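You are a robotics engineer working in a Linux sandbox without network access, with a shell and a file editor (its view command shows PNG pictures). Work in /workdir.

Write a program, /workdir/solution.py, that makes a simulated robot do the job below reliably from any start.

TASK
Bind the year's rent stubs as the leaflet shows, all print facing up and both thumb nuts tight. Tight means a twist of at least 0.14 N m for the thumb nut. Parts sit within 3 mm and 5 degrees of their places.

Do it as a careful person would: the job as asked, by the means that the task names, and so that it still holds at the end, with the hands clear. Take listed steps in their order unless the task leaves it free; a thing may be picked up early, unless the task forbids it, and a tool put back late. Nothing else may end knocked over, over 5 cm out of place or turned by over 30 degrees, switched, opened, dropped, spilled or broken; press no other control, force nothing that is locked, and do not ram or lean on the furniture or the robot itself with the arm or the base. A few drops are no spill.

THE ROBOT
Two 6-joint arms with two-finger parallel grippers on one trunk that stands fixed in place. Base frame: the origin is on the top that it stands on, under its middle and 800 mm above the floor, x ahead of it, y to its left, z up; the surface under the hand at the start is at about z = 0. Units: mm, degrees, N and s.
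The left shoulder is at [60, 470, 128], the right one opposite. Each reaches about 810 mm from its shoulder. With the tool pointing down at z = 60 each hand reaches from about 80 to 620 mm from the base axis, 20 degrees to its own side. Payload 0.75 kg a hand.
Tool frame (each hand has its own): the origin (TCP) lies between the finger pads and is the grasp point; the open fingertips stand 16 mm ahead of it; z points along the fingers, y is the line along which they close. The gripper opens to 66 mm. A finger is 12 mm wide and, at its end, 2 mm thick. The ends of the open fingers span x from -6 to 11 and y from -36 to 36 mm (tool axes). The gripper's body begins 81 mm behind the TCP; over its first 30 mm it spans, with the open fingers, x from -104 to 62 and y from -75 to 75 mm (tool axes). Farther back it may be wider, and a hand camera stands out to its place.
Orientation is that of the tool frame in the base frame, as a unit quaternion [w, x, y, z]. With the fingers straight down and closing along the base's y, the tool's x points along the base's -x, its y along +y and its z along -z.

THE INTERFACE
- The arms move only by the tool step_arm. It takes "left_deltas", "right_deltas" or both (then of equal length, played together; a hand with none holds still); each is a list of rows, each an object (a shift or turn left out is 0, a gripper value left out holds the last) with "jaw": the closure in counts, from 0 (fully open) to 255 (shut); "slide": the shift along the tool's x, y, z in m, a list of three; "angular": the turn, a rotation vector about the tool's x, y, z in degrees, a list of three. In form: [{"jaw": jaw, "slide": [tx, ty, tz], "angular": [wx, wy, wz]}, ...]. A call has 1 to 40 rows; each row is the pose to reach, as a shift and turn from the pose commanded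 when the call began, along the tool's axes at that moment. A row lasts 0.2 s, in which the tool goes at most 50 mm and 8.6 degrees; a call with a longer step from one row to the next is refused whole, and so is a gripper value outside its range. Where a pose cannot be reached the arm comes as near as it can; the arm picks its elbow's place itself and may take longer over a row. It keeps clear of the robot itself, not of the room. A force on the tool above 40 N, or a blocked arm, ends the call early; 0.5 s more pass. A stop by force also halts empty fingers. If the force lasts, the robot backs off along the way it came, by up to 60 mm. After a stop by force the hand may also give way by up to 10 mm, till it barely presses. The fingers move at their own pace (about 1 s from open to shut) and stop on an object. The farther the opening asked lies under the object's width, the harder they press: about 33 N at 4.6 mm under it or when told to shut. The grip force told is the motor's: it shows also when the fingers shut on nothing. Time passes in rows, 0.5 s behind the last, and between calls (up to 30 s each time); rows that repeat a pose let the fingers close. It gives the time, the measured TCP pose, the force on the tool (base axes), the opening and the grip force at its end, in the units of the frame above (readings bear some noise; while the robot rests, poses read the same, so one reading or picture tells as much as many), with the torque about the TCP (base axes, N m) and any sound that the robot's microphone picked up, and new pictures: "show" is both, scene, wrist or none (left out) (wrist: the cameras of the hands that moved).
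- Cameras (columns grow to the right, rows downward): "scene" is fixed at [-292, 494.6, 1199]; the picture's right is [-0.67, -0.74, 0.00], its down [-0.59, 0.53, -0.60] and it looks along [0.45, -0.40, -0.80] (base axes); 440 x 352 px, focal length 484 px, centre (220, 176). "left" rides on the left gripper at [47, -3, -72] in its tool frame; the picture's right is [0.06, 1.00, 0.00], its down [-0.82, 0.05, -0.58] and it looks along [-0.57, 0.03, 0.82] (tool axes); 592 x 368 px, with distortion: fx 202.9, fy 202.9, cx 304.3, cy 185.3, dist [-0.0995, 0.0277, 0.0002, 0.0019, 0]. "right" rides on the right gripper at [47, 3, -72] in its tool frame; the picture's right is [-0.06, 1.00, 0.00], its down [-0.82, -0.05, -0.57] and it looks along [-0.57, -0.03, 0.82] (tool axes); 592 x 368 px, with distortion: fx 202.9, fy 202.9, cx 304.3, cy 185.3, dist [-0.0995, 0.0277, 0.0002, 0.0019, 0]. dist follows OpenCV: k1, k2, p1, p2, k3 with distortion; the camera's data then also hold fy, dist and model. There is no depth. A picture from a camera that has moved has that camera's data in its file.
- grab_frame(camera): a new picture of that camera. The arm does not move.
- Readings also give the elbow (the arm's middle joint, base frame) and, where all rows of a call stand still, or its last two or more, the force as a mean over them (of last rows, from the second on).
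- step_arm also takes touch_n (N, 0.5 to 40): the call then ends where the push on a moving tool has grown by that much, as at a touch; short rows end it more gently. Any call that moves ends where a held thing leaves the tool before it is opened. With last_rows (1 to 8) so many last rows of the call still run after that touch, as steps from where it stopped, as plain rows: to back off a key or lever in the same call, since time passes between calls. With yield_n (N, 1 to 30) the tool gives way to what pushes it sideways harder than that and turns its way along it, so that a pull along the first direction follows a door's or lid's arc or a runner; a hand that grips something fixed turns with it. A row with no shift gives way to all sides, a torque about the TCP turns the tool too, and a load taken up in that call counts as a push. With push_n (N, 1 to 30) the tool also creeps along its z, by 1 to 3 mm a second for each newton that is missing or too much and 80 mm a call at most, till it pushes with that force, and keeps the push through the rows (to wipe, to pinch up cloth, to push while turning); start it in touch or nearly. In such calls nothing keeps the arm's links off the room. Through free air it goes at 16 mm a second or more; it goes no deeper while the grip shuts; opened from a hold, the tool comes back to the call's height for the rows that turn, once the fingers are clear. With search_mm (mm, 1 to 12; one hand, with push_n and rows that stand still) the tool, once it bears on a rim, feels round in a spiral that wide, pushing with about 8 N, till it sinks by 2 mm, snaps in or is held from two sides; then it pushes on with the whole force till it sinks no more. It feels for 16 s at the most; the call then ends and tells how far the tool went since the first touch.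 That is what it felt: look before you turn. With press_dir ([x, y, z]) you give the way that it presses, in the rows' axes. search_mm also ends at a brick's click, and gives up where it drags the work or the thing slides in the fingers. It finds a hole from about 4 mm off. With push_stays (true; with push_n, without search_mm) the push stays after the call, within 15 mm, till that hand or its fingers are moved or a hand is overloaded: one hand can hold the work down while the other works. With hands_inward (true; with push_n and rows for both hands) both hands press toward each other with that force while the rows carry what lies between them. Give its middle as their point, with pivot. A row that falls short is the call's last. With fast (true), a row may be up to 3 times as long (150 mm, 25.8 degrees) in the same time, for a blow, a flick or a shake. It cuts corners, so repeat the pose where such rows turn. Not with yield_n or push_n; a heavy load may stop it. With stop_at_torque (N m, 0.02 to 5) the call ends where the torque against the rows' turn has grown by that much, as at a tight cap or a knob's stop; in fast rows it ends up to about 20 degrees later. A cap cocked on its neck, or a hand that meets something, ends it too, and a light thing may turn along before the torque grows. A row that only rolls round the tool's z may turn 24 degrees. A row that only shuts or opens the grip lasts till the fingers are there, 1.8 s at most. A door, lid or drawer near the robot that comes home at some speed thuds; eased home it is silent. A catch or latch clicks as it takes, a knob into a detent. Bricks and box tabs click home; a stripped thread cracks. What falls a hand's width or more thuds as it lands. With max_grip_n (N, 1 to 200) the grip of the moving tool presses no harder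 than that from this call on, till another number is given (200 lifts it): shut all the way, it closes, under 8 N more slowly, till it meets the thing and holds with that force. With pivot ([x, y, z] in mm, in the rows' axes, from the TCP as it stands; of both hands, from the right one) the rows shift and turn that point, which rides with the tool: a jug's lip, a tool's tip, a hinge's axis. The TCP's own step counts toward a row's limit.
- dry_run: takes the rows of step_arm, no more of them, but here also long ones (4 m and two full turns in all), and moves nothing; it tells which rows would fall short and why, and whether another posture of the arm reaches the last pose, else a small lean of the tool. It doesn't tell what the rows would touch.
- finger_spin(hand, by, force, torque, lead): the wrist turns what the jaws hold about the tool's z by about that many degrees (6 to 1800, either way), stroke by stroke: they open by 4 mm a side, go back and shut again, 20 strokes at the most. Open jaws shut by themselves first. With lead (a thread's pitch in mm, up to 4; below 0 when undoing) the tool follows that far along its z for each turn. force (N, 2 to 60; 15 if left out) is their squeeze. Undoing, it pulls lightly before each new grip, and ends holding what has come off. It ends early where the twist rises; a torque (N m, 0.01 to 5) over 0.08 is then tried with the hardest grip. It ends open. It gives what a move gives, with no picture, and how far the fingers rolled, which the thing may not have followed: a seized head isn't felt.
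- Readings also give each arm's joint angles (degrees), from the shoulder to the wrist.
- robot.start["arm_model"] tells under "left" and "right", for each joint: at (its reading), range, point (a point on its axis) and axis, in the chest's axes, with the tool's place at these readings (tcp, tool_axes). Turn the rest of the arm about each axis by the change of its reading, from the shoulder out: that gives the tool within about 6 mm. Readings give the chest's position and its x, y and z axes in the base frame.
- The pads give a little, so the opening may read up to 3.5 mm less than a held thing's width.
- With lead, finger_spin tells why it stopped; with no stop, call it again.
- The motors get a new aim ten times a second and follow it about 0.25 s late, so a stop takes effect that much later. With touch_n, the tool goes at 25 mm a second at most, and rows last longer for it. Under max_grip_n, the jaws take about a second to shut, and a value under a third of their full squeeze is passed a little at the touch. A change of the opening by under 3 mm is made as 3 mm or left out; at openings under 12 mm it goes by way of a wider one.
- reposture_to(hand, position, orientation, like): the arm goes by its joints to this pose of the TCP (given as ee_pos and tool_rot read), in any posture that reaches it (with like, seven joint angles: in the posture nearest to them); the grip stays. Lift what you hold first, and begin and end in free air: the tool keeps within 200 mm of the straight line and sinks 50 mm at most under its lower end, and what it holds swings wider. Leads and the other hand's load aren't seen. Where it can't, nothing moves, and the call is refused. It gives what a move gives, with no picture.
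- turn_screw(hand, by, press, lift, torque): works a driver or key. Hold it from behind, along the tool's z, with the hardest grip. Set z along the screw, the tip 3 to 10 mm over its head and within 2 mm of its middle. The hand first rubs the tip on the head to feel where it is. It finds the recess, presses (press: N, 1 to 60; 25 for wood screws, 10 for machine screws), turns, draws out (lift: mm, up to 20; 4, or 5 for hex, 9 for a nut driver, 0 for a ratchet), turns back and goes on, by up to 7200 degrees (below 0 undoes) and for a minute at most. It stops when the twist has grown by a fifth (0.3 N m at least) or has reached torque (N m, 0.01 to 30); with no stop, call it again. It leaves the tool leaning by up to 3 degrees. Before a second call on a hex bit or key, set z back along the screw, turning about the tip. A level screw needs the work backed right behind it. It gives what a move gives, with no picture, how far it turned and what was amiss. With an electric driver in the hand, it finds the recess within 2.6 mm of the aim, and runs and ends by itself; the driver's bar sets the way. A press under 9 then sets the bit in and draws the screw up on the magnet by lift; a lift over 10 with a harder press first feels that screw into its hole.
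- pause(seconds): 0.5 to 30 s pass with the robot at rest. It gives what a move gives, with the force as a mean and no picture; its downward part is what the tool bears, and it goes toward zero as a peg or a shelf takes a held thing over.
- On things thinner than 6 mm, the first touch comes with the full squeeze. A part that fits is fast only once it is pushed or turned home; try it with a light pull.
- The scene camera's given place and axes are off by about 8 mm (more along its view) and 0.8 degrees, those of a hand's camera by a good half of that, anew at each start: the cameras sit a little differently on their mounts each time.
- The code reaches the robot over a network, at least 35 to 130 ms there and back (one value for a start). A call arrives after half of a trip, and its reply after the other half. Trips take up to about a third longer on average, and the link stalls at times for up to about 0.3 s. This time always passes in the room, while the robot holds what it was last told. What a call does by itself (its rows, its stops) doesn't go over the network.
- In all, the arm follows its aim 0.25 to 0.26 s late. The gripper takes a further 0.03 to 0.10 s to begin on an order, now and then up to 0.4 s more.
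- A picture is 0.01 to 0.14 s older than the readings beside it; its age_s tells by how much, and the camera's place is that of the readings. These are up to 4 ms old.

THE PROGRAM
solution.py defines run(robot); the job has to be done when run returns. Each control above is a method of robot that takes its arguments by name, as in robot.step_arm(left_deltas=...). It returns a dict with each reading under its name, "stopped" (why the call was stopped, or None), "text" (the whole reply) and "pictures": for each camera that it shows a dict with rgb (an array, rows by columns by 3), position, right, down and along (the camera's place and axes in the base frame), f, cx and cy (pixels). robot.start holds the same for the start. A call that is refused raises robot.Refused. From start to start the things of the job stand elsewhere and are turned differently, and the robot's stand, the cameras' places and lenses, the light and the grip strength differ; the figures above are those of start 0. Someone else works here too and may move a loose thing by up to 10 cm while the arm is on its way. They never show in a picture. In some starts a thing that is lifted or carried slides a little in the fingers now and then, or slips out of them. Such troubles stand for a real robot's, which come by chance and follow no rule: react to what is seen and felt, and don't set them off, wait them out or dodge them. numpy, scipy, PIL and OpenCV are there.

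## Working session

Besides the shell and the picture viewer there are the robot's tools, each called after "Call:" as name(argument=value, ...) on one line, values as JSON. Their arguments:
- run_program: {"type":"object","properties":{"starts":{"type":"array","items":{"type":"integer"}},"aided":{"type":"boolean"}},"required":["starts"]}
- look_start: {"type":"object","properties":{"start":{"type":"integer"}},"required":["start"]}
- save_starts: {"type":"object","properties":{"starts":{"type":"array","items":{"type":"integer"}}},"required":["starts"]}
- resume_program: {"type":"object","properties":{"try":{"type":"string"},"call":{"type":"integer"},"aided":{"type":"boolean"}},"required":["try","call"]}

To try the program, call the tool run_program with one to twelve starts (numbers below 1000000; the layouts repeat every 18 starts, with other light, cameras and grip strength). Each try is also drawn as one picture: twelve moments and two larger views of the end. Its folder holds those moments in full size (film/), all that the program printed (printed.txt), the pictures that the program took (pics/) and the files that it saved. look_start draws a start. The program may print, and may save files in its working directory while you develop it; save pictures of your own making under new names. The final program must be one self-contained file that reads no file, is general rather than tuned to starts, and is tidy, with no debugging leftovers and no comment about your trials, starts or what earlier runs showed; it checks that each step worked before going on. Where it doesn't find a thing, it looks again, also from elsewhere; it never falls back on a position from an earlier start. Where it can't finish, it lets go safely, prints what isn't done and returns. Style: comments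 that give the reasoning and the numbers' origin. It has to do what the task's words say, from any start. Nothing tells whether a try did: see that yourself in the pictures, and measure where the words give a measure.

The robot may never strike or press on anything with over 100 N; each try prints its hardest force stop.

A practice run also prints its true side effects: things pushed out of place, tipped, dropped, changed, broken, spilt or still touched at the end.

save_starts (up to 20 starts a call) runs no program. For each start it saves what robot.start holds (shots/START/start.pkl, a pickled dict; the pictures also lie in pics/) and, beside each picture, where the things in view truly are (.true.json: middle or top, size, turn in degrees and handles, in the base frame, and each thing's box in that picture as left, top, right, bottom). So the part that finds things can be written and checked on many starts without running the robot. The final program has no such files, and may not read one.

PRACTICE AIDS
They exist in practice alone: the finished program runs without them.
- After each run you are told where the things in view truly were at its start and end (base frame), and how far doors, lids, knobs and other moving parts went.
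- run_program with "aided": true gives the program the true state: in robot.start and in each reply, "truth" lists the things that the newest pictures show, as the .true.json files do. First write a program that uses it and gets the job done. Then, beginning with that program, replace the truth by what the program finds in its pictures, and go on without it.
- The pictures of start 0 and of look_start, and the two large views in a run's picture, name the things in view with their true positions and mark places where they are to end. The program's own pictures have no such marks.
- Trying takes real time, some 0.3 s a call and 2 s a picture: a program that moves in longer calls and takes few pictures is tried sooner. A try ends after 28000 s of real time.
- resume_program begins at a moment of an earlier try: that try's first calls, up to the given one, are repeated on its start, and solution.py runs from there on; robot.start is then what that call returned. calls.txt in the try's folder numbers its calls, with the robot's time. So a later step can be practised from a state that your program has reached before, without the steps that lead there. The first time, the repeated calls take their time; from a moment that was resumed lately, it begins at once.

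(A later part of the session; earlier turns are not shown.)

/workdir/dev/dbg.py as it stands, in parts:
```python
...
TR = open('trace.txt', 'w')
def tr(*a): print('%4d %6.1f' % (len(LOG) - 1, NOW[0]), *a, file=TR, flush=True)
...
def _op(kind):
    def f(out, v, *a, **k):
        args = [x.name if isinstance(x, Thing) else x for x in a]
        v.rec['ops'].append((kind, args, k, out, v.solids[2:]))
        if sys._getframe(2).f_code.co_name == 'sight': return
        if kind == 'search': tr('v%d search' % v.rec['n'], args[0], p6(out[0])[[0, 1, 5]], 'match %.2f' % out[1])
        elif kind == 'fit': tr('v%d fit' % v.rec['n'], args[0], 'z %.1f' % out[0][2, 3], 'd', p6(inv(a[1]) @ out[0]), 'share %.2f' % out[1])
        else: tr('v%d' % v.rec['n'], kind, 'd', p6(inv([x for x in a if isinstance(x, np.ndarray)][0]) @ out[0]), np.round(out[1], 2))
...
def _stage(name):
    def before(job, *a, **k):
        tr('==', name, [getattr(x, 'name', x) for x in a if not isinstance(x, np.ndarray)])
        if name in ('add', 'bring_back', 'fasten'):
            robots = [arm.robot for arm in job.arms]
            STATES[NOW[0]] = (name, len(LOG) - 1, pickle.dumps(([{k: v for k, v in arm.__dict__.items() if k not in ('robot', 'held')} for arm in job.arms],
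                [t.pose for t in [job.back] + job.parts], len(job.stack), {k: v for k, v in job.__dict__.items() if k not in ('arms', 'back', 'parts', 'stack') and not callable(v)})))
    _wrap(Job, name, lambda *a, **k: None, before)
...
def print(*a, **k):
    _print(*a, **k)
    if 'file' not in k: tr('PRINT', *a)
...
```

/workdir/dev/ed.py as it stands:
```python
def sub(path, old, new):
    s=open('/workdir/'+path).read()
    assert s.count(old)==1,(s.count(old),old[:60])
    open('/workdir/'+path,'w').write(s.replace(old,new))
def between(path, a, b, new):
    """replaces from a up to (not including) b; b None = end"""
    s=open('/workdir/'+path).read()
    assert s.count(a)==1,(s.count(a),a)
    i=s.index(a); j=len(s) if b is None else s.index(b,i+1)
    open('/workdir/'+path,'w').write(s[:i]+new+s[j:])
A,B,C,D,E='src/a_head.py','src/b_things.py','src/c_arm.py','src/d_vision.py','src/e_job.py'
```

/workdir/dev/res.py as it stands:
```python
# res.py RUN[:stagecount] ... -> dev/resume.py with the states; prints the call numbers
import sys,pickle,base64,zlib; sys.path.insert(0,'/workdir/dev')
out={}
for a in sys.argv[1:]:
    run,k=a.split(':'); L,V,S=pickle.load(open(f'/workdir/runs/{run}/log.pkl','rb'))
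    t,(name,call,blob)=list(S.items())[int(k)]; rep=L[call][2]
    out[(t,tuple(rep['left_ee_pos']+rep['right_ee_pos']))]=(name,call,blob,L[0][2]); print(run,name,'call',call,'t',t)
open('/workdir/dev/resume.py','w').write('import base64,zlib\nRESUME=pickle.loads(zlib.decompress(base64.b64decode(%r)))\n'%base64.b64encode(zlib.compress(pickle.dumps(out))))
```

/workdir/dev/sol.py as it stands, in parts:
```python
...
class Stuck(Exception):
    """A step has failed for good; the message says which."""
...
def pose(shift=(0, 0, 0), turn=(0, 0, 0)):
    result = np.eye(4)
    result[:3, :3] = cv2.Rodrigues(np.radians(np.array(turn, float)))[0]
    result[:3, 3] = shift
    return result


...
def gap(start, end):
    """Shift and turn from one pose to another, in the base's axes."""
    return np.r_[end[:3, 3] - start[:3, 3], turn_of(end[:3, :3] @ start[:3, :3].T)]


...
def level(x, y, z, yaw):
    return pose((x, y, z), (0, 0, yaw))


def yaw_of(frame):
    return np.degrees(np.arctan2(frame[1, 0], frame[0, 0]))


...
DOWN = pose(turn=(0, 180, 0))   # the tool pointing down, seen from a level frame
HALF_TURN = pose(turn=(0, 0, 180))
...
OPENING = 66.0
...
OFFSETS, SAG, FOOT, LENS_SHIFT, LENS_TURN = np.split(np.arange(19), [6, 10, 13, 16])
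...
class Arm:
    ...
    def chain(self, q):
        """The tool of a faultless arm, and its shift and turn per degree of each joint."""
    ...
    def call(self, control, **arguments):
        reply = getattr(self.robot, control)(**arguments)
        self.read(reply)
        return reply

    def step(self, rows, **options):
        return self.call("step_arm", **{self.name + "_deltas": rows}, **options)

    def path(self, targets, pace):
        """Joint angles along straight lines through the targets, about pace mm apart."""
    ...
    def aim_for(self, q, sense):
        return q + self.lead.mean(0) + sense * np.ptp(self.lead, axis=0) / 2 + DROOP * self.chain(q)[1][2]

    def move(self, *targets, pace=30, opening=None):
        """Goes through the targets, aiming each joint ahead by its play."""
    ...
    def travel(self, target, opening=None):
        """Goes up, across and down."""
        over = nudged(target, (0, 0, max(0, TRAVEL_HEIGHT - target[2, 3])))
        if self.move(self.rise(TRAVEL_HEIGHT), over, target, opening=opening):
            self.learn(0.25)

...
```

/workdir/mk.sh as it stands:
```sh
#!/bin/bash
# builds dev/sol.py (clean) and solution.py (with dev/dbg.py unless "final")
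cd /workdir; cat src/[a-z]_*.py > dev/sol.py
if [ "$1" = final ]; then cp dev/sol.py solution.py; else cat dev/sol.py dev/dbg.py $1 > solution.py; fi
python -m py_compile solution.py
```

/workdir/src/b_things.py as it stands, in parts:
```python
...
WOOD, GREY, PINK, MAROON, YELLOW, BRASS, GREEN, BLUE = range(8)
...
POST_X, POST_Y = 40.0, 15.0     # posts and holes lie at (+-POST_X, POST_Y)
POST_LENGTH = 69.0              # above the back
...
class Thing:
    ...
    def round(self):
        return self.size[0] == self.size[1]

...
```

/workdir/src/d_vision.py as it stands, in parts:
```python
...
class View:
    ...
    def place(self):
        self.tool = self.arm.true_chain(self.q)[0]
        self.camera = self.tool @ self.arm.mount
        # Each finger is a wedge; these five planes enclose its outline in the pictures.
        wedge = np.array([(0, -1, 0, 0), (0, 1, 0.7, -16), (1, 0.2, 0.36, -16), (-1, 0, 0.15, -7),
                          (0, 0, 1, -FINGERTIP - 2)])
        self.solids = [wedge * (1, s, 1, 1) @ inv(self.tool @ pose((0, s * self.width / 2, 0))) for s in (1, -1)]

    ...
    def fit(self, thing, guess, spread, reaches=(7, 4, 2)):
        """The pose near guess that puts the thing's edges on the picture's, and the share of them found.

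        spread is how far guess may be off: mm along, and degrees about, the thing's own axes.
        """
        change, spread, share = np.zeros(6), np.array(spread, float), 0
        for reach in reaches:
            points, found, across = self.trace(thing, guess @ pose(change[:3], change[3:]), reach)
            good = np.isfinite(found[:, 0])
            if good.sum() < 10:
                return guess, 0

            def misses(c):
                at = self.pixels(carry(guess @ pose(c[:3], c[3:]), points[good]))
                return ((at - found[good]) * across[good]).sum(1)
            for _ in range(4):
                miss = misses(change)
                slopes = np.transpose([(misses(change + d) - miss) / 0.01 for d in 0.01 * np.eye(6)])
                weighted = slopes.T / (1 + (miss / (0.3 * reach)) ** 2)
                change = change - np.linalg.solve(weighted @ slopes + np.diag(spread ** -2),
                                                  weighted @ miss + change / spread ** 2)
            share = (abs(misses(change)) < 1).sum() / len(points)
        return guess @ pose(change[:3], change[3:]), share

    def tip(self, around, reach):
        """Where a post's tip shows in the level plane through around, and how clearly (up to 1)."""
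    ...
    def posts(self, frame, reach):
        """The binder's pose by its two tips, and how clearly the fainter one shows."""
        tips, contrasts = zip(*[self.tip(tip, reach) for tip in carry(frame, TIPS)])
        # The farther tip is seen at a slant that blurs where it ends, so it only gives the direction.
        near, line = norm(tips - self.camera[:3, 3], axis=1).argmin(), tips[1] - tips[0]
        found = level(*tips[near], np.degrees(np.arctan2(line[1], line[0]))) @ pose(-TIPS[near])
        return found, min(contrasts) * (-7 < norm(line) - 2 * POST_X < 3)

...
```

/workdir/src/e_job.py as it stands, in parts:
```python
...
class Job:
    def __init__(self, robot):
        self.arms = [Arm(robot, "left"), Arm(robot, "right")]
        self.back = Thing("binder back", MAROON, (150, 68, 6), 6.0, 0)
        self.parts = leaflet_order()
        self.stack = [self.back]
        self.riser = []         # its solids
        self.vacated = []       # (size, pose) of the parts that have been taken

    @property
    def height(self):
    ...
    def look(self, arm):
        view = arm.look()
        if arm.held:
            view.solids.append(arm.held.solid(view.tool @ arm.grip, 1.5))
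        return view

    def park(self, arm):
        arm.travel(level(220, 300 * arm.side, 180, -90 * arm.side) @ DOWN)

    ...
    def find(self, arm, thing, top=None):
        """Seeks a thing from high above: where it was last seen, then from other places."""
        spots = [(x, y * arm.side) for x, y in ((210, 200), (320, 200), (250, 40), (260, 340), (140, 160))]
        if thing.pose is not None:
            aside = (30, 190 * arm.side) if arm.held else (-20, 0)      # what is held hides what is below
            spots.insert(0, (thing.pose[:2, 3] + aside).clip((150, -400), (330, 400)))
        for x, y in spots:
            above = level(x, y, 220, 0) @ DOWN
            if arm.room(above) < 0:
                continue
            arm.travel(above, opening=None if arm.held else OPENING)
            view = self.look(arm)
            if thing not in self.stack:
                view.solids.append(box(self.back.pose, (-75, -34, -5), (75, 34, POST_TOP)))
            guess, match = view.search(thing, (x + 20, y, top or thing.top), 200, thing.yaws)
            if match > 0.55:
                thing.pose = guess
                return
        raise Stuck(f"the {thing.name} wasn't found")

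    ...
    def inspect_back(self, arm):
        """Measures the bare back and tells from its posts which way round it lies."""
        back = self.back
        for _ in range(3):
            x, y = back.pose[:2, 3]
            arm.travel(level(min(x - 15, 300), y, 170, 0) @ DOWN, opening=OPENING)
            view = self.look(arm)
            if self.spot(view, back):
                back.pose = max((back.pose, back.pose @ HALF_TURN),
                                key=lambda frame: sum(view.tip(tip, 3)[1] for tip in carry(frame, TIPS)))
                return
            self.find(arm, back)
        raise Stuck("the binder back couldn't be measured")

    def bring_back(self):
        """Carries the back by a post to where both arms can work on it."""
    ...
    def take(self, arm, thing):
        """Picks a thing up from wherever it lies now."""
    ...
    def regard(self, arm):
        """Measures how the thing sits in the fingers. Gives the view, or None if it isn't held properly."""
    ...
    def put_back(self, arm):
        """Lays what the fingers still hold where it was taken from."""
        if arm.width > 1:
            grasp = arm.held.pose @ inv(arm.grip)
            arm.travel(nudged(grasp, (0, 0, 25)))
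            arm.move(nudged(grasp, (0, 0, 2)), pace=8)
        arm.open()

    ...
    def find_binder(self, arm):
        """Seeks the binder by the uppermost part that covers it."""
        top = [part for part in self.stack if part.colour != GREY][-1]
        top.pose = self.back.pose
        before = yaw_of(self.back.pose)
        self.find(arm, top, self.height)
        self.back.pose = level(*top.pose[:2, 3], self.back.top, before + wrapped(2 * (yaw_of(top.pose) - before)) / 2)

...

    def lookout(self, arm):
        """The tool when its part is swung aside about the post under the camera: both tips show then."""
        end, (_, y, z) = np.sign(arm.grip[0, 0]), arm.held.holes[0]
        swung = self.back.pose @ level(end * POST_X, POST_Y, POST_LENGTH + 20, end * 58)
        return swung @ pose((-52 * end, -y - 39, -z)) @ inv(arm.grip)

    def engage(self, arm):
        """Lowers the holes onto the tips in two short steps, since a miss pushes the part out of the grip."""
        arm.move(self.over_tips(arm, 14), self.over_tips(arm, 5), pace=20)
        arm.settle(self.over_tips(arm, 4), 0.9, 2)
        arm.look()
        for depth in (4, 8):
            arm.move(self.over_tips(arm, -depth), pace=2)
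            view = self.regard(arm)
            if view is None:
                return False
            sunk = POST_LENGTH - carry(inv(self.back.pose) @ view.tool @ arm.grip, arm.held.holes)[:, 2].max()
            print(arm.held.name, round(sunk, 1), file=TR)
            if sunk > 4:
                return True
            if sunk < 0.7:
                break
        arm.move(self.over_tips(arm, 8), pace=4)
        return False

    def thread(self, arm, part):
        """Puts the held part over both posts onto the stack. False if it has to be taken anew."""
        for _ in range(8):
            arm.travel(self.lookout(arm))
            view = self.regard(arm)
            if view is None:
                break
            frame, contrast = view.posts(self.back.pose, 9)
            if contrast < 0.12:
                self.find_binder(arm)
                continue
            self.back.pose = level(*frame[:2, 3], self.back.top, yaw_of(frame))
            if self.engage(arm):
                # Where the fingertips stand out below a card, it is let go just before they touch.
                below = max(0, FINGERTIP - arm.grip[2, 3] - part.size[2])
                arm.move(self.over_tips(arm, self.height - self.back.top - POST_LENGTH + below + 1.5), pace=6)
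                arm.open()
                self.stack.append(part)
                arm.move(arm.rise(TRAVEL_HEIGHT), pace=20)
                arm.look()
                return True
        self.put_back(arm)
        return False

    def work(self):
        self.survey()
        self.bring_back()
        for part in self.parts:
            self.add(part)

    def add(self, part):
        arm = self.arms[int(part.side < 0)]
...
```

View /tmp/m.png

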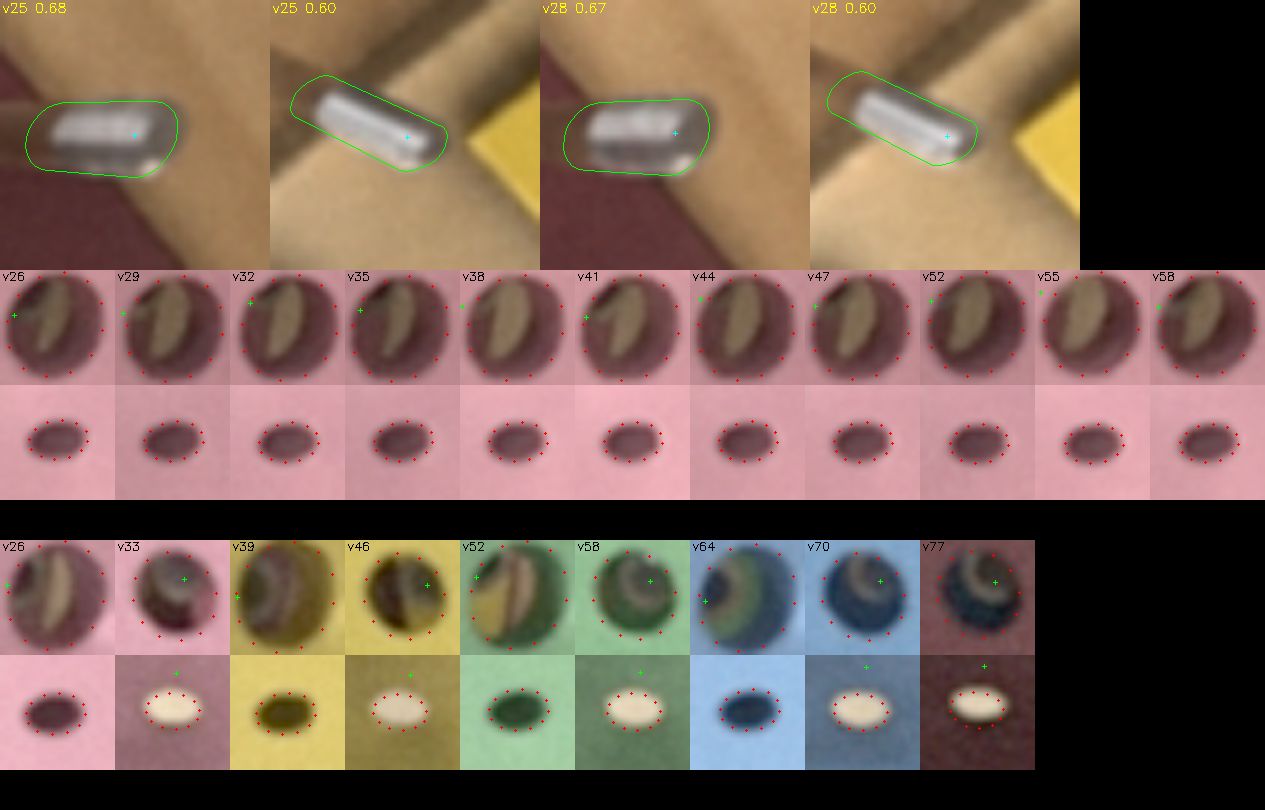

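```bash
cd /workdir && python - <<'EOF'
import sys; sys.path.insert(0,'dev')
from ed import *
sub(E,"(75, 34, POST_TOP)","(75, 34, POST_LENGTH)")
sub(E,"        if arm.width > 1:\n","        if arm.width > 0.7 * arm.held.size[1]:\n")
between(E,"    def lookout(self","    def engage",'''    def lookout(self, arm, end):
        """The tool swung aside about the post under its camera: then no part that it holds hides a tip."""
        swung = self.back.pose @ level(end * POST_X, POST_Y, POST_LENGTH + 38, end * 58)
        return swung @ level(-52 * end, -54, 0, 90 + 90 * end) @ DOWN

    def sight_in(self, arm, end):
        """Learns how far the lookout misplaces the posts, by seeing them from where the hand threads."""
        for _ in range(3):
            arm.travel(self.back.pose @ level(0, 0, POST_LENGTH + 26, 90 + 90 * end) @ DOWN, opening=OPENING)
            view = self.look(arm)
            if self.stack == [self.back]:
                frame, share = view.fit(self.back, self.back.pose, (4, 4, 3, 0.1, 0.1, 3))
                if share > 0.7:
                    arm.faults[FOOT[2]] += self.back.top - frame[2, 3]
                    view.place()
            true, contrast = view.posts(self.back.pose, 7)
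            if contrast > 0.12:
                self.back.pose = true
                arm.move(self.lookout(arm, end))
                seeming, contrast = self.look(arm).posts(true, 5)
            if contrast > 0.12:
                self.corrections[arm.name, end] = inv(seeming) @ true
                return
            self.find_binder(arm)
        raise Stuck("the posts weren't found")

''')
between(E,"    def thread(self","                # Where the fingertips",'''    def thread(self, arm, part):
        """Puts the held part over both posts onto the stack. False if it has to be taken anew."""
        end = np.sign(arm.grip[0, 0])
        # Hole and chamfer allow 1.7 mm; after two misses the tries go round that far from the aim.
        for x, y in ((0, 0), (0, 0), (1, 0), (-1, 0), (0, 1), (0, -1), (1, 1), (-1, -1), (1, -1), (-1, 1)):
            arm.travel(self.lookout(arm, end))
            view = self.regard(arm)
            if view is None:
                break
            frame, contrast = view.posts(self.back.pose, 9)
            if contrast < 0.12:
                self.find_binder(arm)
                continue
            correction = self.corrections.get((arm.name, end), np.eye(4)) @ pose((1.2 * x, 1.2 * y, 0))
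            self.back.pose = frame @ correction
            if self.engage(arm):
                self.corrections[arm.name, end] = correction
''')
sub(E,"        self.vacated = []       # (size, pose) of the parts that have been taken\n","        self.vacated = []       # (size, pose) of the parts that have been taken\n        self.corrections = {}   # to the binder's pose as each lookout shows it\n")
sub(E,'''        for _ in range(4):
            self.take(arm, part)
''','''        if (arm.name, -arm.side) not in self.corrections:
            self.sight_in(arm, -arm.side)
        for _ in range(4):
            self.take(arm, part)
''')
sub(E,'''        if (arm.name, -arm.side) not in self.corrections:
            self.sight_in(arm, -arm.side)
''','')
sub(E,'''        self.bring_back()
''','''        self.bring_back()
        for arm in self.arms:
            self.sight_in(arm, -arm.side)
            self.park(arm)
''')
sub(E,'''                back.pose = max((back.pose, back.pose @ HALF_TURN),
''','''                back.pose = max((level(*back.pose[:2, 3], back.top, yaw_of(back.pose) + turn) for turn in (0, 180)),
''')
sub(E,"print(arm.held.name, round(sunk, 1), file=TR)","tr('SUNK', arm.held.name, round(sunk, 1))")
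sub('dev/dbg.py',"        if sys._getframe(2).f_code.co_name == 'sight': return\n","        if sys._getframe(2).f_code.co_name == 'sight' or kind == 'fit' and len(v.rec['ops']) == 2 and v.rec['ops'][0][0] == 'fit' and norm(gap(v.rec['ops'][0][3][0], out[0])) < .5: return\n")
EOF
cat > dev/x1.py <<'E'
_work = Job.work
def work(self):
    _work(self); self.fasten()
def fasten(self):
    arm = self.arms[0]
    for x, y, z in ((0, 15, 100), (0, -25, 100), (0, -65, 100), (80, 15, 100), (80, -45, 100)):
        arm.travel(self.back.pose @ level(x, y, z, 0) @ DOWN); arm.look()
    self.park(arm)
    arm.step([{"slide": [0.01, 0.01, -0.01], "angular": [2, 2, 5]}])
    for k in range(2):
        arm.aim = arm.aim_for(arm.q, 0); T = arm.chain(arm.aim)[0]
        rep = arm.call('reposture_to', hand=arm.name, position=list(T[:3, 3]), orientation=list(np.roll(Rotation.from_matrix(T[:3, :3]).as_quat(), 1)))
        tr('repost', gap(T, arm.chain(arm.q)[0]))
        for y in (200, 300, 250): arm.move(level(250, y, 150, -90) @ DOWN)
    nut = Thing("thumb nut", BRASS, (22, 22, 14), 22.0, 1)
    self.take(arm, nut)
    arm.travel(self.back.pose @ level(0, 15, 100, 0) @ DOWN); self.regard(arm)
    self.screw()
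Job.work = work; Job.fasten = fasten; _stage('fasten'); Job.screw = lambda s: 0
E
python dev/res.py 017_start0:-1; ./mk.sh "dev/x1.py dev/resume.py"
```

```text
017_start0 add call 240 t 378.4
```

Call:
resume_program(try="017_start0", call=240)

```text
start 0: the program ran to its end; ended at 489 s after 70 calls; force stops 0; side effects: binder nut1 is still touched; picture: runs/018_start0/film.png
truly, at the start (base frame, mm): binder back middle [264.0, -3.0, 37.0], turned -99.0 degrees; stub block middle [391.0, 313.0, 14.0], turned -89.0 degrees; divider middle [358.0, -339.0, 16.0], turned -96.0 degrees; stub block middle [309.0, 176.0, 14.0], turned -89.0 degrees; divider middle [290.0, -195.0, 16.0], turned -96.0 degrees; stub block middle [392.0, 177.0, 14.0], turned -89.0 degrees; divider middle [373.0, -204.0, 16.0], turned -96.0 degrees; stub block middle [308.0, 312.0, 14.0], turned -89.0 degrees; divider middle [276.0, -330.0, 16.0], turned -96.0 degrees; binder cover middle [208.0, -181.0, 17.0], turned -96.0 degrees; clamp bar middle [225.0, 312.0, 17.0], turned -89.0 degrees; thumb nut middle [223.0, 225.0, 15.0], turned 172.0 degrees; thumb nut middle [226.0, 157.0, 15.0], turned -89.0 degrees; divider board middle [283.0, -260.0, 8.0], turned -96.0 degrees; stub board middle [308.0, 242.0, 8.0], turned -89.0 degrees; binder leaflet middle [631.0, -6.0, 268.0], turned -89.0 degrees
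truly, at the end (base frame, mm): binder back middle [200.0, -2.0, 37.0], turned -92.0 degrees; stub block middle [199.0, -3.0, 12.0], turned -92.0 degrees; divider middle [200.0, -6.0, 18.0], turned -92.0 degrees; stub block middle [200.0, -1.0, 24.0], turned -92.0 degrees; divider middle [201.0, -7.0, 30.0], turned -93.0 degrees; stub block middle [200.0, -3.0, 37.0], turned -92.0 degrees; divider middle [201.0, -7.0, 43.0], turned -92.0 degrees; stub block middle [200.0, -3.0, 49.0], turned -92.0 degrees; divider middle [199.0, -6.0, 55.0], turned -92.0 degrees; binder cover middle [199.0, -1.0, 58.0], turned -92.0 degrees; clamp bar middle [214.0, -3.0, 61.0], turned 88.0 degrees; thumb nut middle [223.0, 224.0, 15.0], turned 173.0 degrees; thumb nut middle [214.0, 1.0, 86.0], turned -91.0 degrees; divider board middle [283.0, -260.0, 8.0], turned -96.0 degrees; stub board middle [308.0, 242.0, 8.0], turned -89.0 degrees; receipt pad middle [265.0, -571.0, 3.0], turned -86.0 degrees
truly, parts that move: punch waste drawer slides from 0 (shut) to 120 (open) mm: 0 at the start, 0 to 0 on the way, 0 at the end
cpu 2
```

```bash
cd /workdir; cat runs/018_start0/trace.txt | cut -c1-170 | head -n 90
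```

```text
   1  381.7    move l [202.  -0. 101.] err [-1.43 -2.11  0.76 -0.11 -0.03 -0.08] F [0.9, -0.5, 3.4] w 65.9 
   2  381.7 v0 posts d [ 0.49 -1.1   0.    0.    0.   -0.17] 0.69
   3  384.7    move l [146.  60. 113.] err [ 0.34 -0.23 -1.12 -0.13 -0.14  0.1 ] F [2.1, -9.0, 0.2] w 65.9 
   4  384.7 v1 posts d [ 0.97 -0.6  -0.    0.    0.   -0.19] 0.66
   5  388.1    move l [220. 300. 180.] err [-0.31 -1.27  0.57 -0.08 -0.09 -0.08] F [3.7, -4.9, 1.3] w 65.9 
   6  391.3    move r [201.  -1. 101.] err [ 0.62 -1.65  2.08  0.04 -0.05  0.11] F [-0.2, 0.2, 2.8] w 65.9 
   7  391.3 v2 posts d [ 0.18  0.86 -0.    0.    0.   -0.15] 0.72
   8  394.3    move r [142. -57. 113.] err [ 1.4   0.79 -2.02  0.03  0.08 -0.12] F [1.8, 9.1, 0.0] w 65.9 
   9  394.3 v3 posts d [-0.46  0.1   0.    0.    0.    0.18] 0.66
  10  397.5    move r [ 220. -300.  180.] err [ 0.04  0.2   1.39 -0.08 -0.02  0.06] F [2.7, 4.9, 2.3] w 65.9 
  10  397.5 == add ['clamp bar']
  10  397.5 == take ['left', 'clamp bar']
  10  397.5 == find ['left', 'clamp bar']
  11  401.6    move l [210. 200. 220.] err [ 0.25 -0.39 -0.72  0.01  0.36 -0.  ] F [-0.6, 4.0, -2.0] w 65.9 
  12  401.6 v4 search clamp bar [226. 314.  90.] match 0.99
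  13  406.4    move l [226. 306.  72.] err [ 1.07 -0.3  -0.2   0.19 -0.14  0.19] F [-0.4, -0.3, 2.5] w 65.9 
  14  406.4 v5 search clamp bar [226. 314.  90.] match 0.98
  14  406.4 v5 fit clamp bar z 19.7 d [-1.42 -0.3   0.69 -0.   -0.06  0.41] share 1.00
  16  410.2    move l [226. 313.  28.] err [ 0.77 -0.55  0.37 -0.22  0.08 -0.11] F [0.3, -1.6, 2.8] w 24.3 
  17  411.8    shut 13.1
  18  413.5    move l [226. 313.  58.] err [ 0.47 -0.6  -0.01 -0.33  0.06 -0.2 ] F [0.6, 0.6, -5.7] w 13.1 
  19  413.5 v6 fit clamp bar z 48.8 d [ 0.78  0.67 -1.51 -0.01 -0.34 -0.19] share 0.86
  19  413.5 == thread ['left', 'clamp bar']
  21  423.1    move l [147.  59. 113.] err [ 0.53 -0.71  0.48 -0.32 -0.12  0.12] F [0.8, -1.9, 1.8] w 13.1 
  22  423.1 v7 fit clamp bar z 104.6 d [-0.02  0.08  0.51  0.03 -0.73  0.19] share 0.51
  22  423.1 v7 fit clamp bar z 105.9 d [ 3.28  0.13  1.74 -0.16 -3.9  -0.03] share 0.41
  22  423.1 v7 posts d [ 1.04 -0.96  0.    0.    0.   -0.01] 0.67
  23  427.0    move l [216.  -1.  93.] err [ 1.62  0.39  0.51 -0.29 -0.1  -0.22] F [0.5, -0.7, 1.8] w 13.1 
  24  427.8    move l [216.  -1.  92.] err [ 1.34  0.16  0.   -0.13 -0.07  0.16] F [-2.0, 7.1, -0.8] w 13.1 
  25  428.6    move l [216.  -1.  92.] err [ 1.34 -0.64 -0.3  -0.34 -0.1   0.16] F [-1.1, 2.6, -0.2] w 13.1 
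  26  429.5    move l [216.  -1.  92.] err [ 0.33 -0.54 -0.29 -0.21 -0.04  0.03] F [-1.0, 3.6, -2.3] w 13.1 
  28  431.4    move l [216.  -1.  84.] err [ 0.17 -0.04  0.79 -0.21 -0.04  0.02] F [-0.2, -1.2, 3.0] w 13.1 
  29  431.4 v9 fit clamp bar z 76.0 d [-1.26 -0.21  0.24  0.07  0.07 -0.41] share 0.79
  29  431.4 SUNK clamp bar 2.9
  30  433.2    move l [216.  -2.  80.] err [ 0.41 -0.51  3.04 -0.47 -0.23 -0.18] F [-1.7, 7.1, 1.0] w 13.1 
  31  433.2 v10 fit clamp bar z 74.1 d [-0.33 -0.02  0.06 -0.01 -0.15 -0.05] share 0.82
  31  433.2 SUNK clamp bar 4.5
  32  434.3    move l [216.  -3.  77.] err [ 0.21 -0.19  1.09 -0.2  -0.01  0.01] F [-0.7, 3.0, 1.4] w 13.1 
  34  437.4    move l [216.  -2. 120.] err [-0.9  -0.01 -3.16  0.26  0.13 -0.19] F [0.1, -0.3, -4.4] w 65.6 
  36  441.0    move l [220. 300. 180.] err [-0.1   0.62 -0.04  0.06 -0.05 -0.22] F [3.5, -4.9, 1.7] w 65.6 
  36  441.0 == fasten []
  37  444.2    move l [217.  -2. 106.] err [-1.3  -1.53  2.42 -0.3   0.05 -0.33] F [0.7, -1.1, 2.4] w 65.6 
  39  445.8    move l [177.  -0. 106.] err [-2.4  -0.84 -0.12  0.24 -0.04 -0.44] F [0.2, -2.9, 3.0] w 65.6 
  41  447.4    move l [137.   1. 106.] err [-2.95  0.84  0.36  0.22  0.01 -0.26] F [0.2, -2.3, 2.4] w 65.6 
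  43  449.5    move l [214. -82. 106.] err [ 0.62 -1.51  0.03 -0.25 -0.04 -0.14] F [1.5, -9.0, 1.4] w 65.6 
  45  451.3    move l [154. -79. 106.] err [ -1.99  -1.89 -17.19   1.32   0.16   0.03] F [2.6, -19.0, 1.0] w 65.6 
  47  455.7    move l [220. 300. 180.] err [ 1.2  -1.57  0.36  0.32  0.07 -0.1 ] F [3.2, -4.2, 2.0] w 65.6 
  49  457.4 repost [-2.55  1.96 -3.58  0.56  0.56 -0.26]
  50  459.2    move l [250. 200. 150.] err [ 1.58 -1.02 -4.79  0.69  0.32  0.09] F [-3.5, 5.6, -1.6] w 65.6 
  51  461.1    move l [250. 300. 150.] err [ 1.7  -1.05 -0.91  0.22  0.14  0.22] F [3.4, -5.1, 0.6] w 65.6 
  52  462.5    move l [250. 250. 150.] err [ 2.06 -0.85 -4.73  0.87  0.6   0.19] F [-3.8, 6.7, -2.2] w 65.6 
  53  463.3 repost [-3.29  2.39 -4.8   0.69  0.61 -0.15]
  54  464.8    move l [250. 200. 150.] err [ 1.28 -0.91 -4.89  0.81  0.64 -0.07] F [-3.9, 5.9, -1.9] w 65.6 
  55  466.6    move l [250. 300. 150.] err [ 1.7  -0.26 -1.42  0.31  0.2  -0.04] F [4.0, -5.0, 1.8] w 65.6 
  56  468.1    move l [250. 250. 150.] err [ 2.18  0.15 -5.04  0.62  0.56  0.17] F [-3.0, 4.3, -2.7] w 65.6 
  56  468.1 == take ['left', 'thumb nut']
  56  468.1 == find ['left', 'thumb nut']
  57  472.1    move l [210. 200. 220.] err [ 2.48 -1.46 -5.72  0.92  0.51  0.08] F [0.3, 2.7, -3.5] w 65.6 
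  58  472.1 v17 search thumb nut [228. 158.   0.] match 0.84
  59  476.8    move l [228. 166.  72.] err [ 1.41 -0.73 -3.16  0.37 -0.09  0.24] F [1.3, 0.1, 3.0] w 65.6 
  60  476.8 v18 search thumb nut [228. 160.   0.] match 0.90
  60  476.8 v18 fit thumb nut z 16.5 d [ 0.54 -5.36 -5.46 -0.05  0.01  0.01] share 0.92
  62  480.4    move l [229. 155.  22.] err [ 1.78 -0.49  3.74  0.34  0.18  0.13] F [0.2, 2.1, 18.1] w 31.7 
  63  481.2    move l [229. 155.  22.] err [ 1.78 -0.49  3.65  0.31  0.05  0.11] F [-1.0, 2.3, 18.0] w 31.7 
  64  482.0    move l [229. 155.  22.] err [ 1.79 -0.6   3.64  0.2  -0.1  -0.02] F [-1.0, 2.8, 19.5] w 31.7 
  65  482.9    move l [229. 155.  22.] err [ 1.78 -0.6   3.65 -0.01 -0.24 -0.04] F [-0.6, 2.2, 21.6] w 31.7 
  66  484.5    shut 21.1
  67  485.9    move l [229. 155.  52.] err [-0.68  0.55 -5.7   0.76  0.34 -0.2 ] F [0.1, 0.1, -4.7] w 21.0 
  68  485.9 v19 fit thumb nut z 38.5 d [ 0.58 -0.4   1.32 -0.1  -1.35 -0.01] share 0.84
  69  488.8    move l [217.  -2. 106.] err [-1.85  0.04 -8.21  0.74  0.47 -0.36] F [1.0, -0.9, 2.0] w 21.0 
  70  488.8 v20 fit thumb nut z 89.6 d [-0.08  0.02 -0.38 -0.25  0.78  0.  ] share 0.56
  70  488.8 v20 fit thumb nut z 89.5 d [-0.02 -0.07 -0.5  -0.39  1.26  0.1 ] share 0.55
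  70  488.8 PRINT cpu 2
```

```bash
cd /workdir && wc -l src/*.py dev/*.py && cat mk.sh
```

```text
    70 src/a_head.py
   117 src/b_things.py
   195 src/c_arm.py
   217 src/d_vision.py
   436 src/e_job.py
    48 dev/ba.py
    11 dev/crop.py
    92 dev/dbg.py
    18 dev/e1.py
    18 dev/e2.py
    29 dev/e3.py
    27 dev/e4.py
    27 dev/e5.py
    30 dev/e6.py
    13 dev/e7.py
    11 dev/ed.py
    13 dev/fitall.py
    16 dev/holes.py
    30 dev/kinfit.py
    31 dev/lag.py
    16 dev/lay.py
    73 dev/lib0.py
    15 dev/mont.py
    20 dev/play.py
    18 dev/plot.py
     8 dev/res.py
     2 dev/resume.py
    57 dev/rp.py
  1035 dev/sol.py
    21 dev/t.py
   121 dev/vis0.py
    19 dev/x1.py
  2854 total
#!/bin/bash
# builds dev/sol.py (clean) and solution.py (with dev/dbg.py unless "final")
cd /workdir; cat src/[a-z]_*.py > dev/sol.py
if [ "$1" = final ]; then cp dev/sol.py solution.py; else cat dev/sol.py dev/dbg.py $1 > solution.py; fi
python -m py_compile solution.py
```

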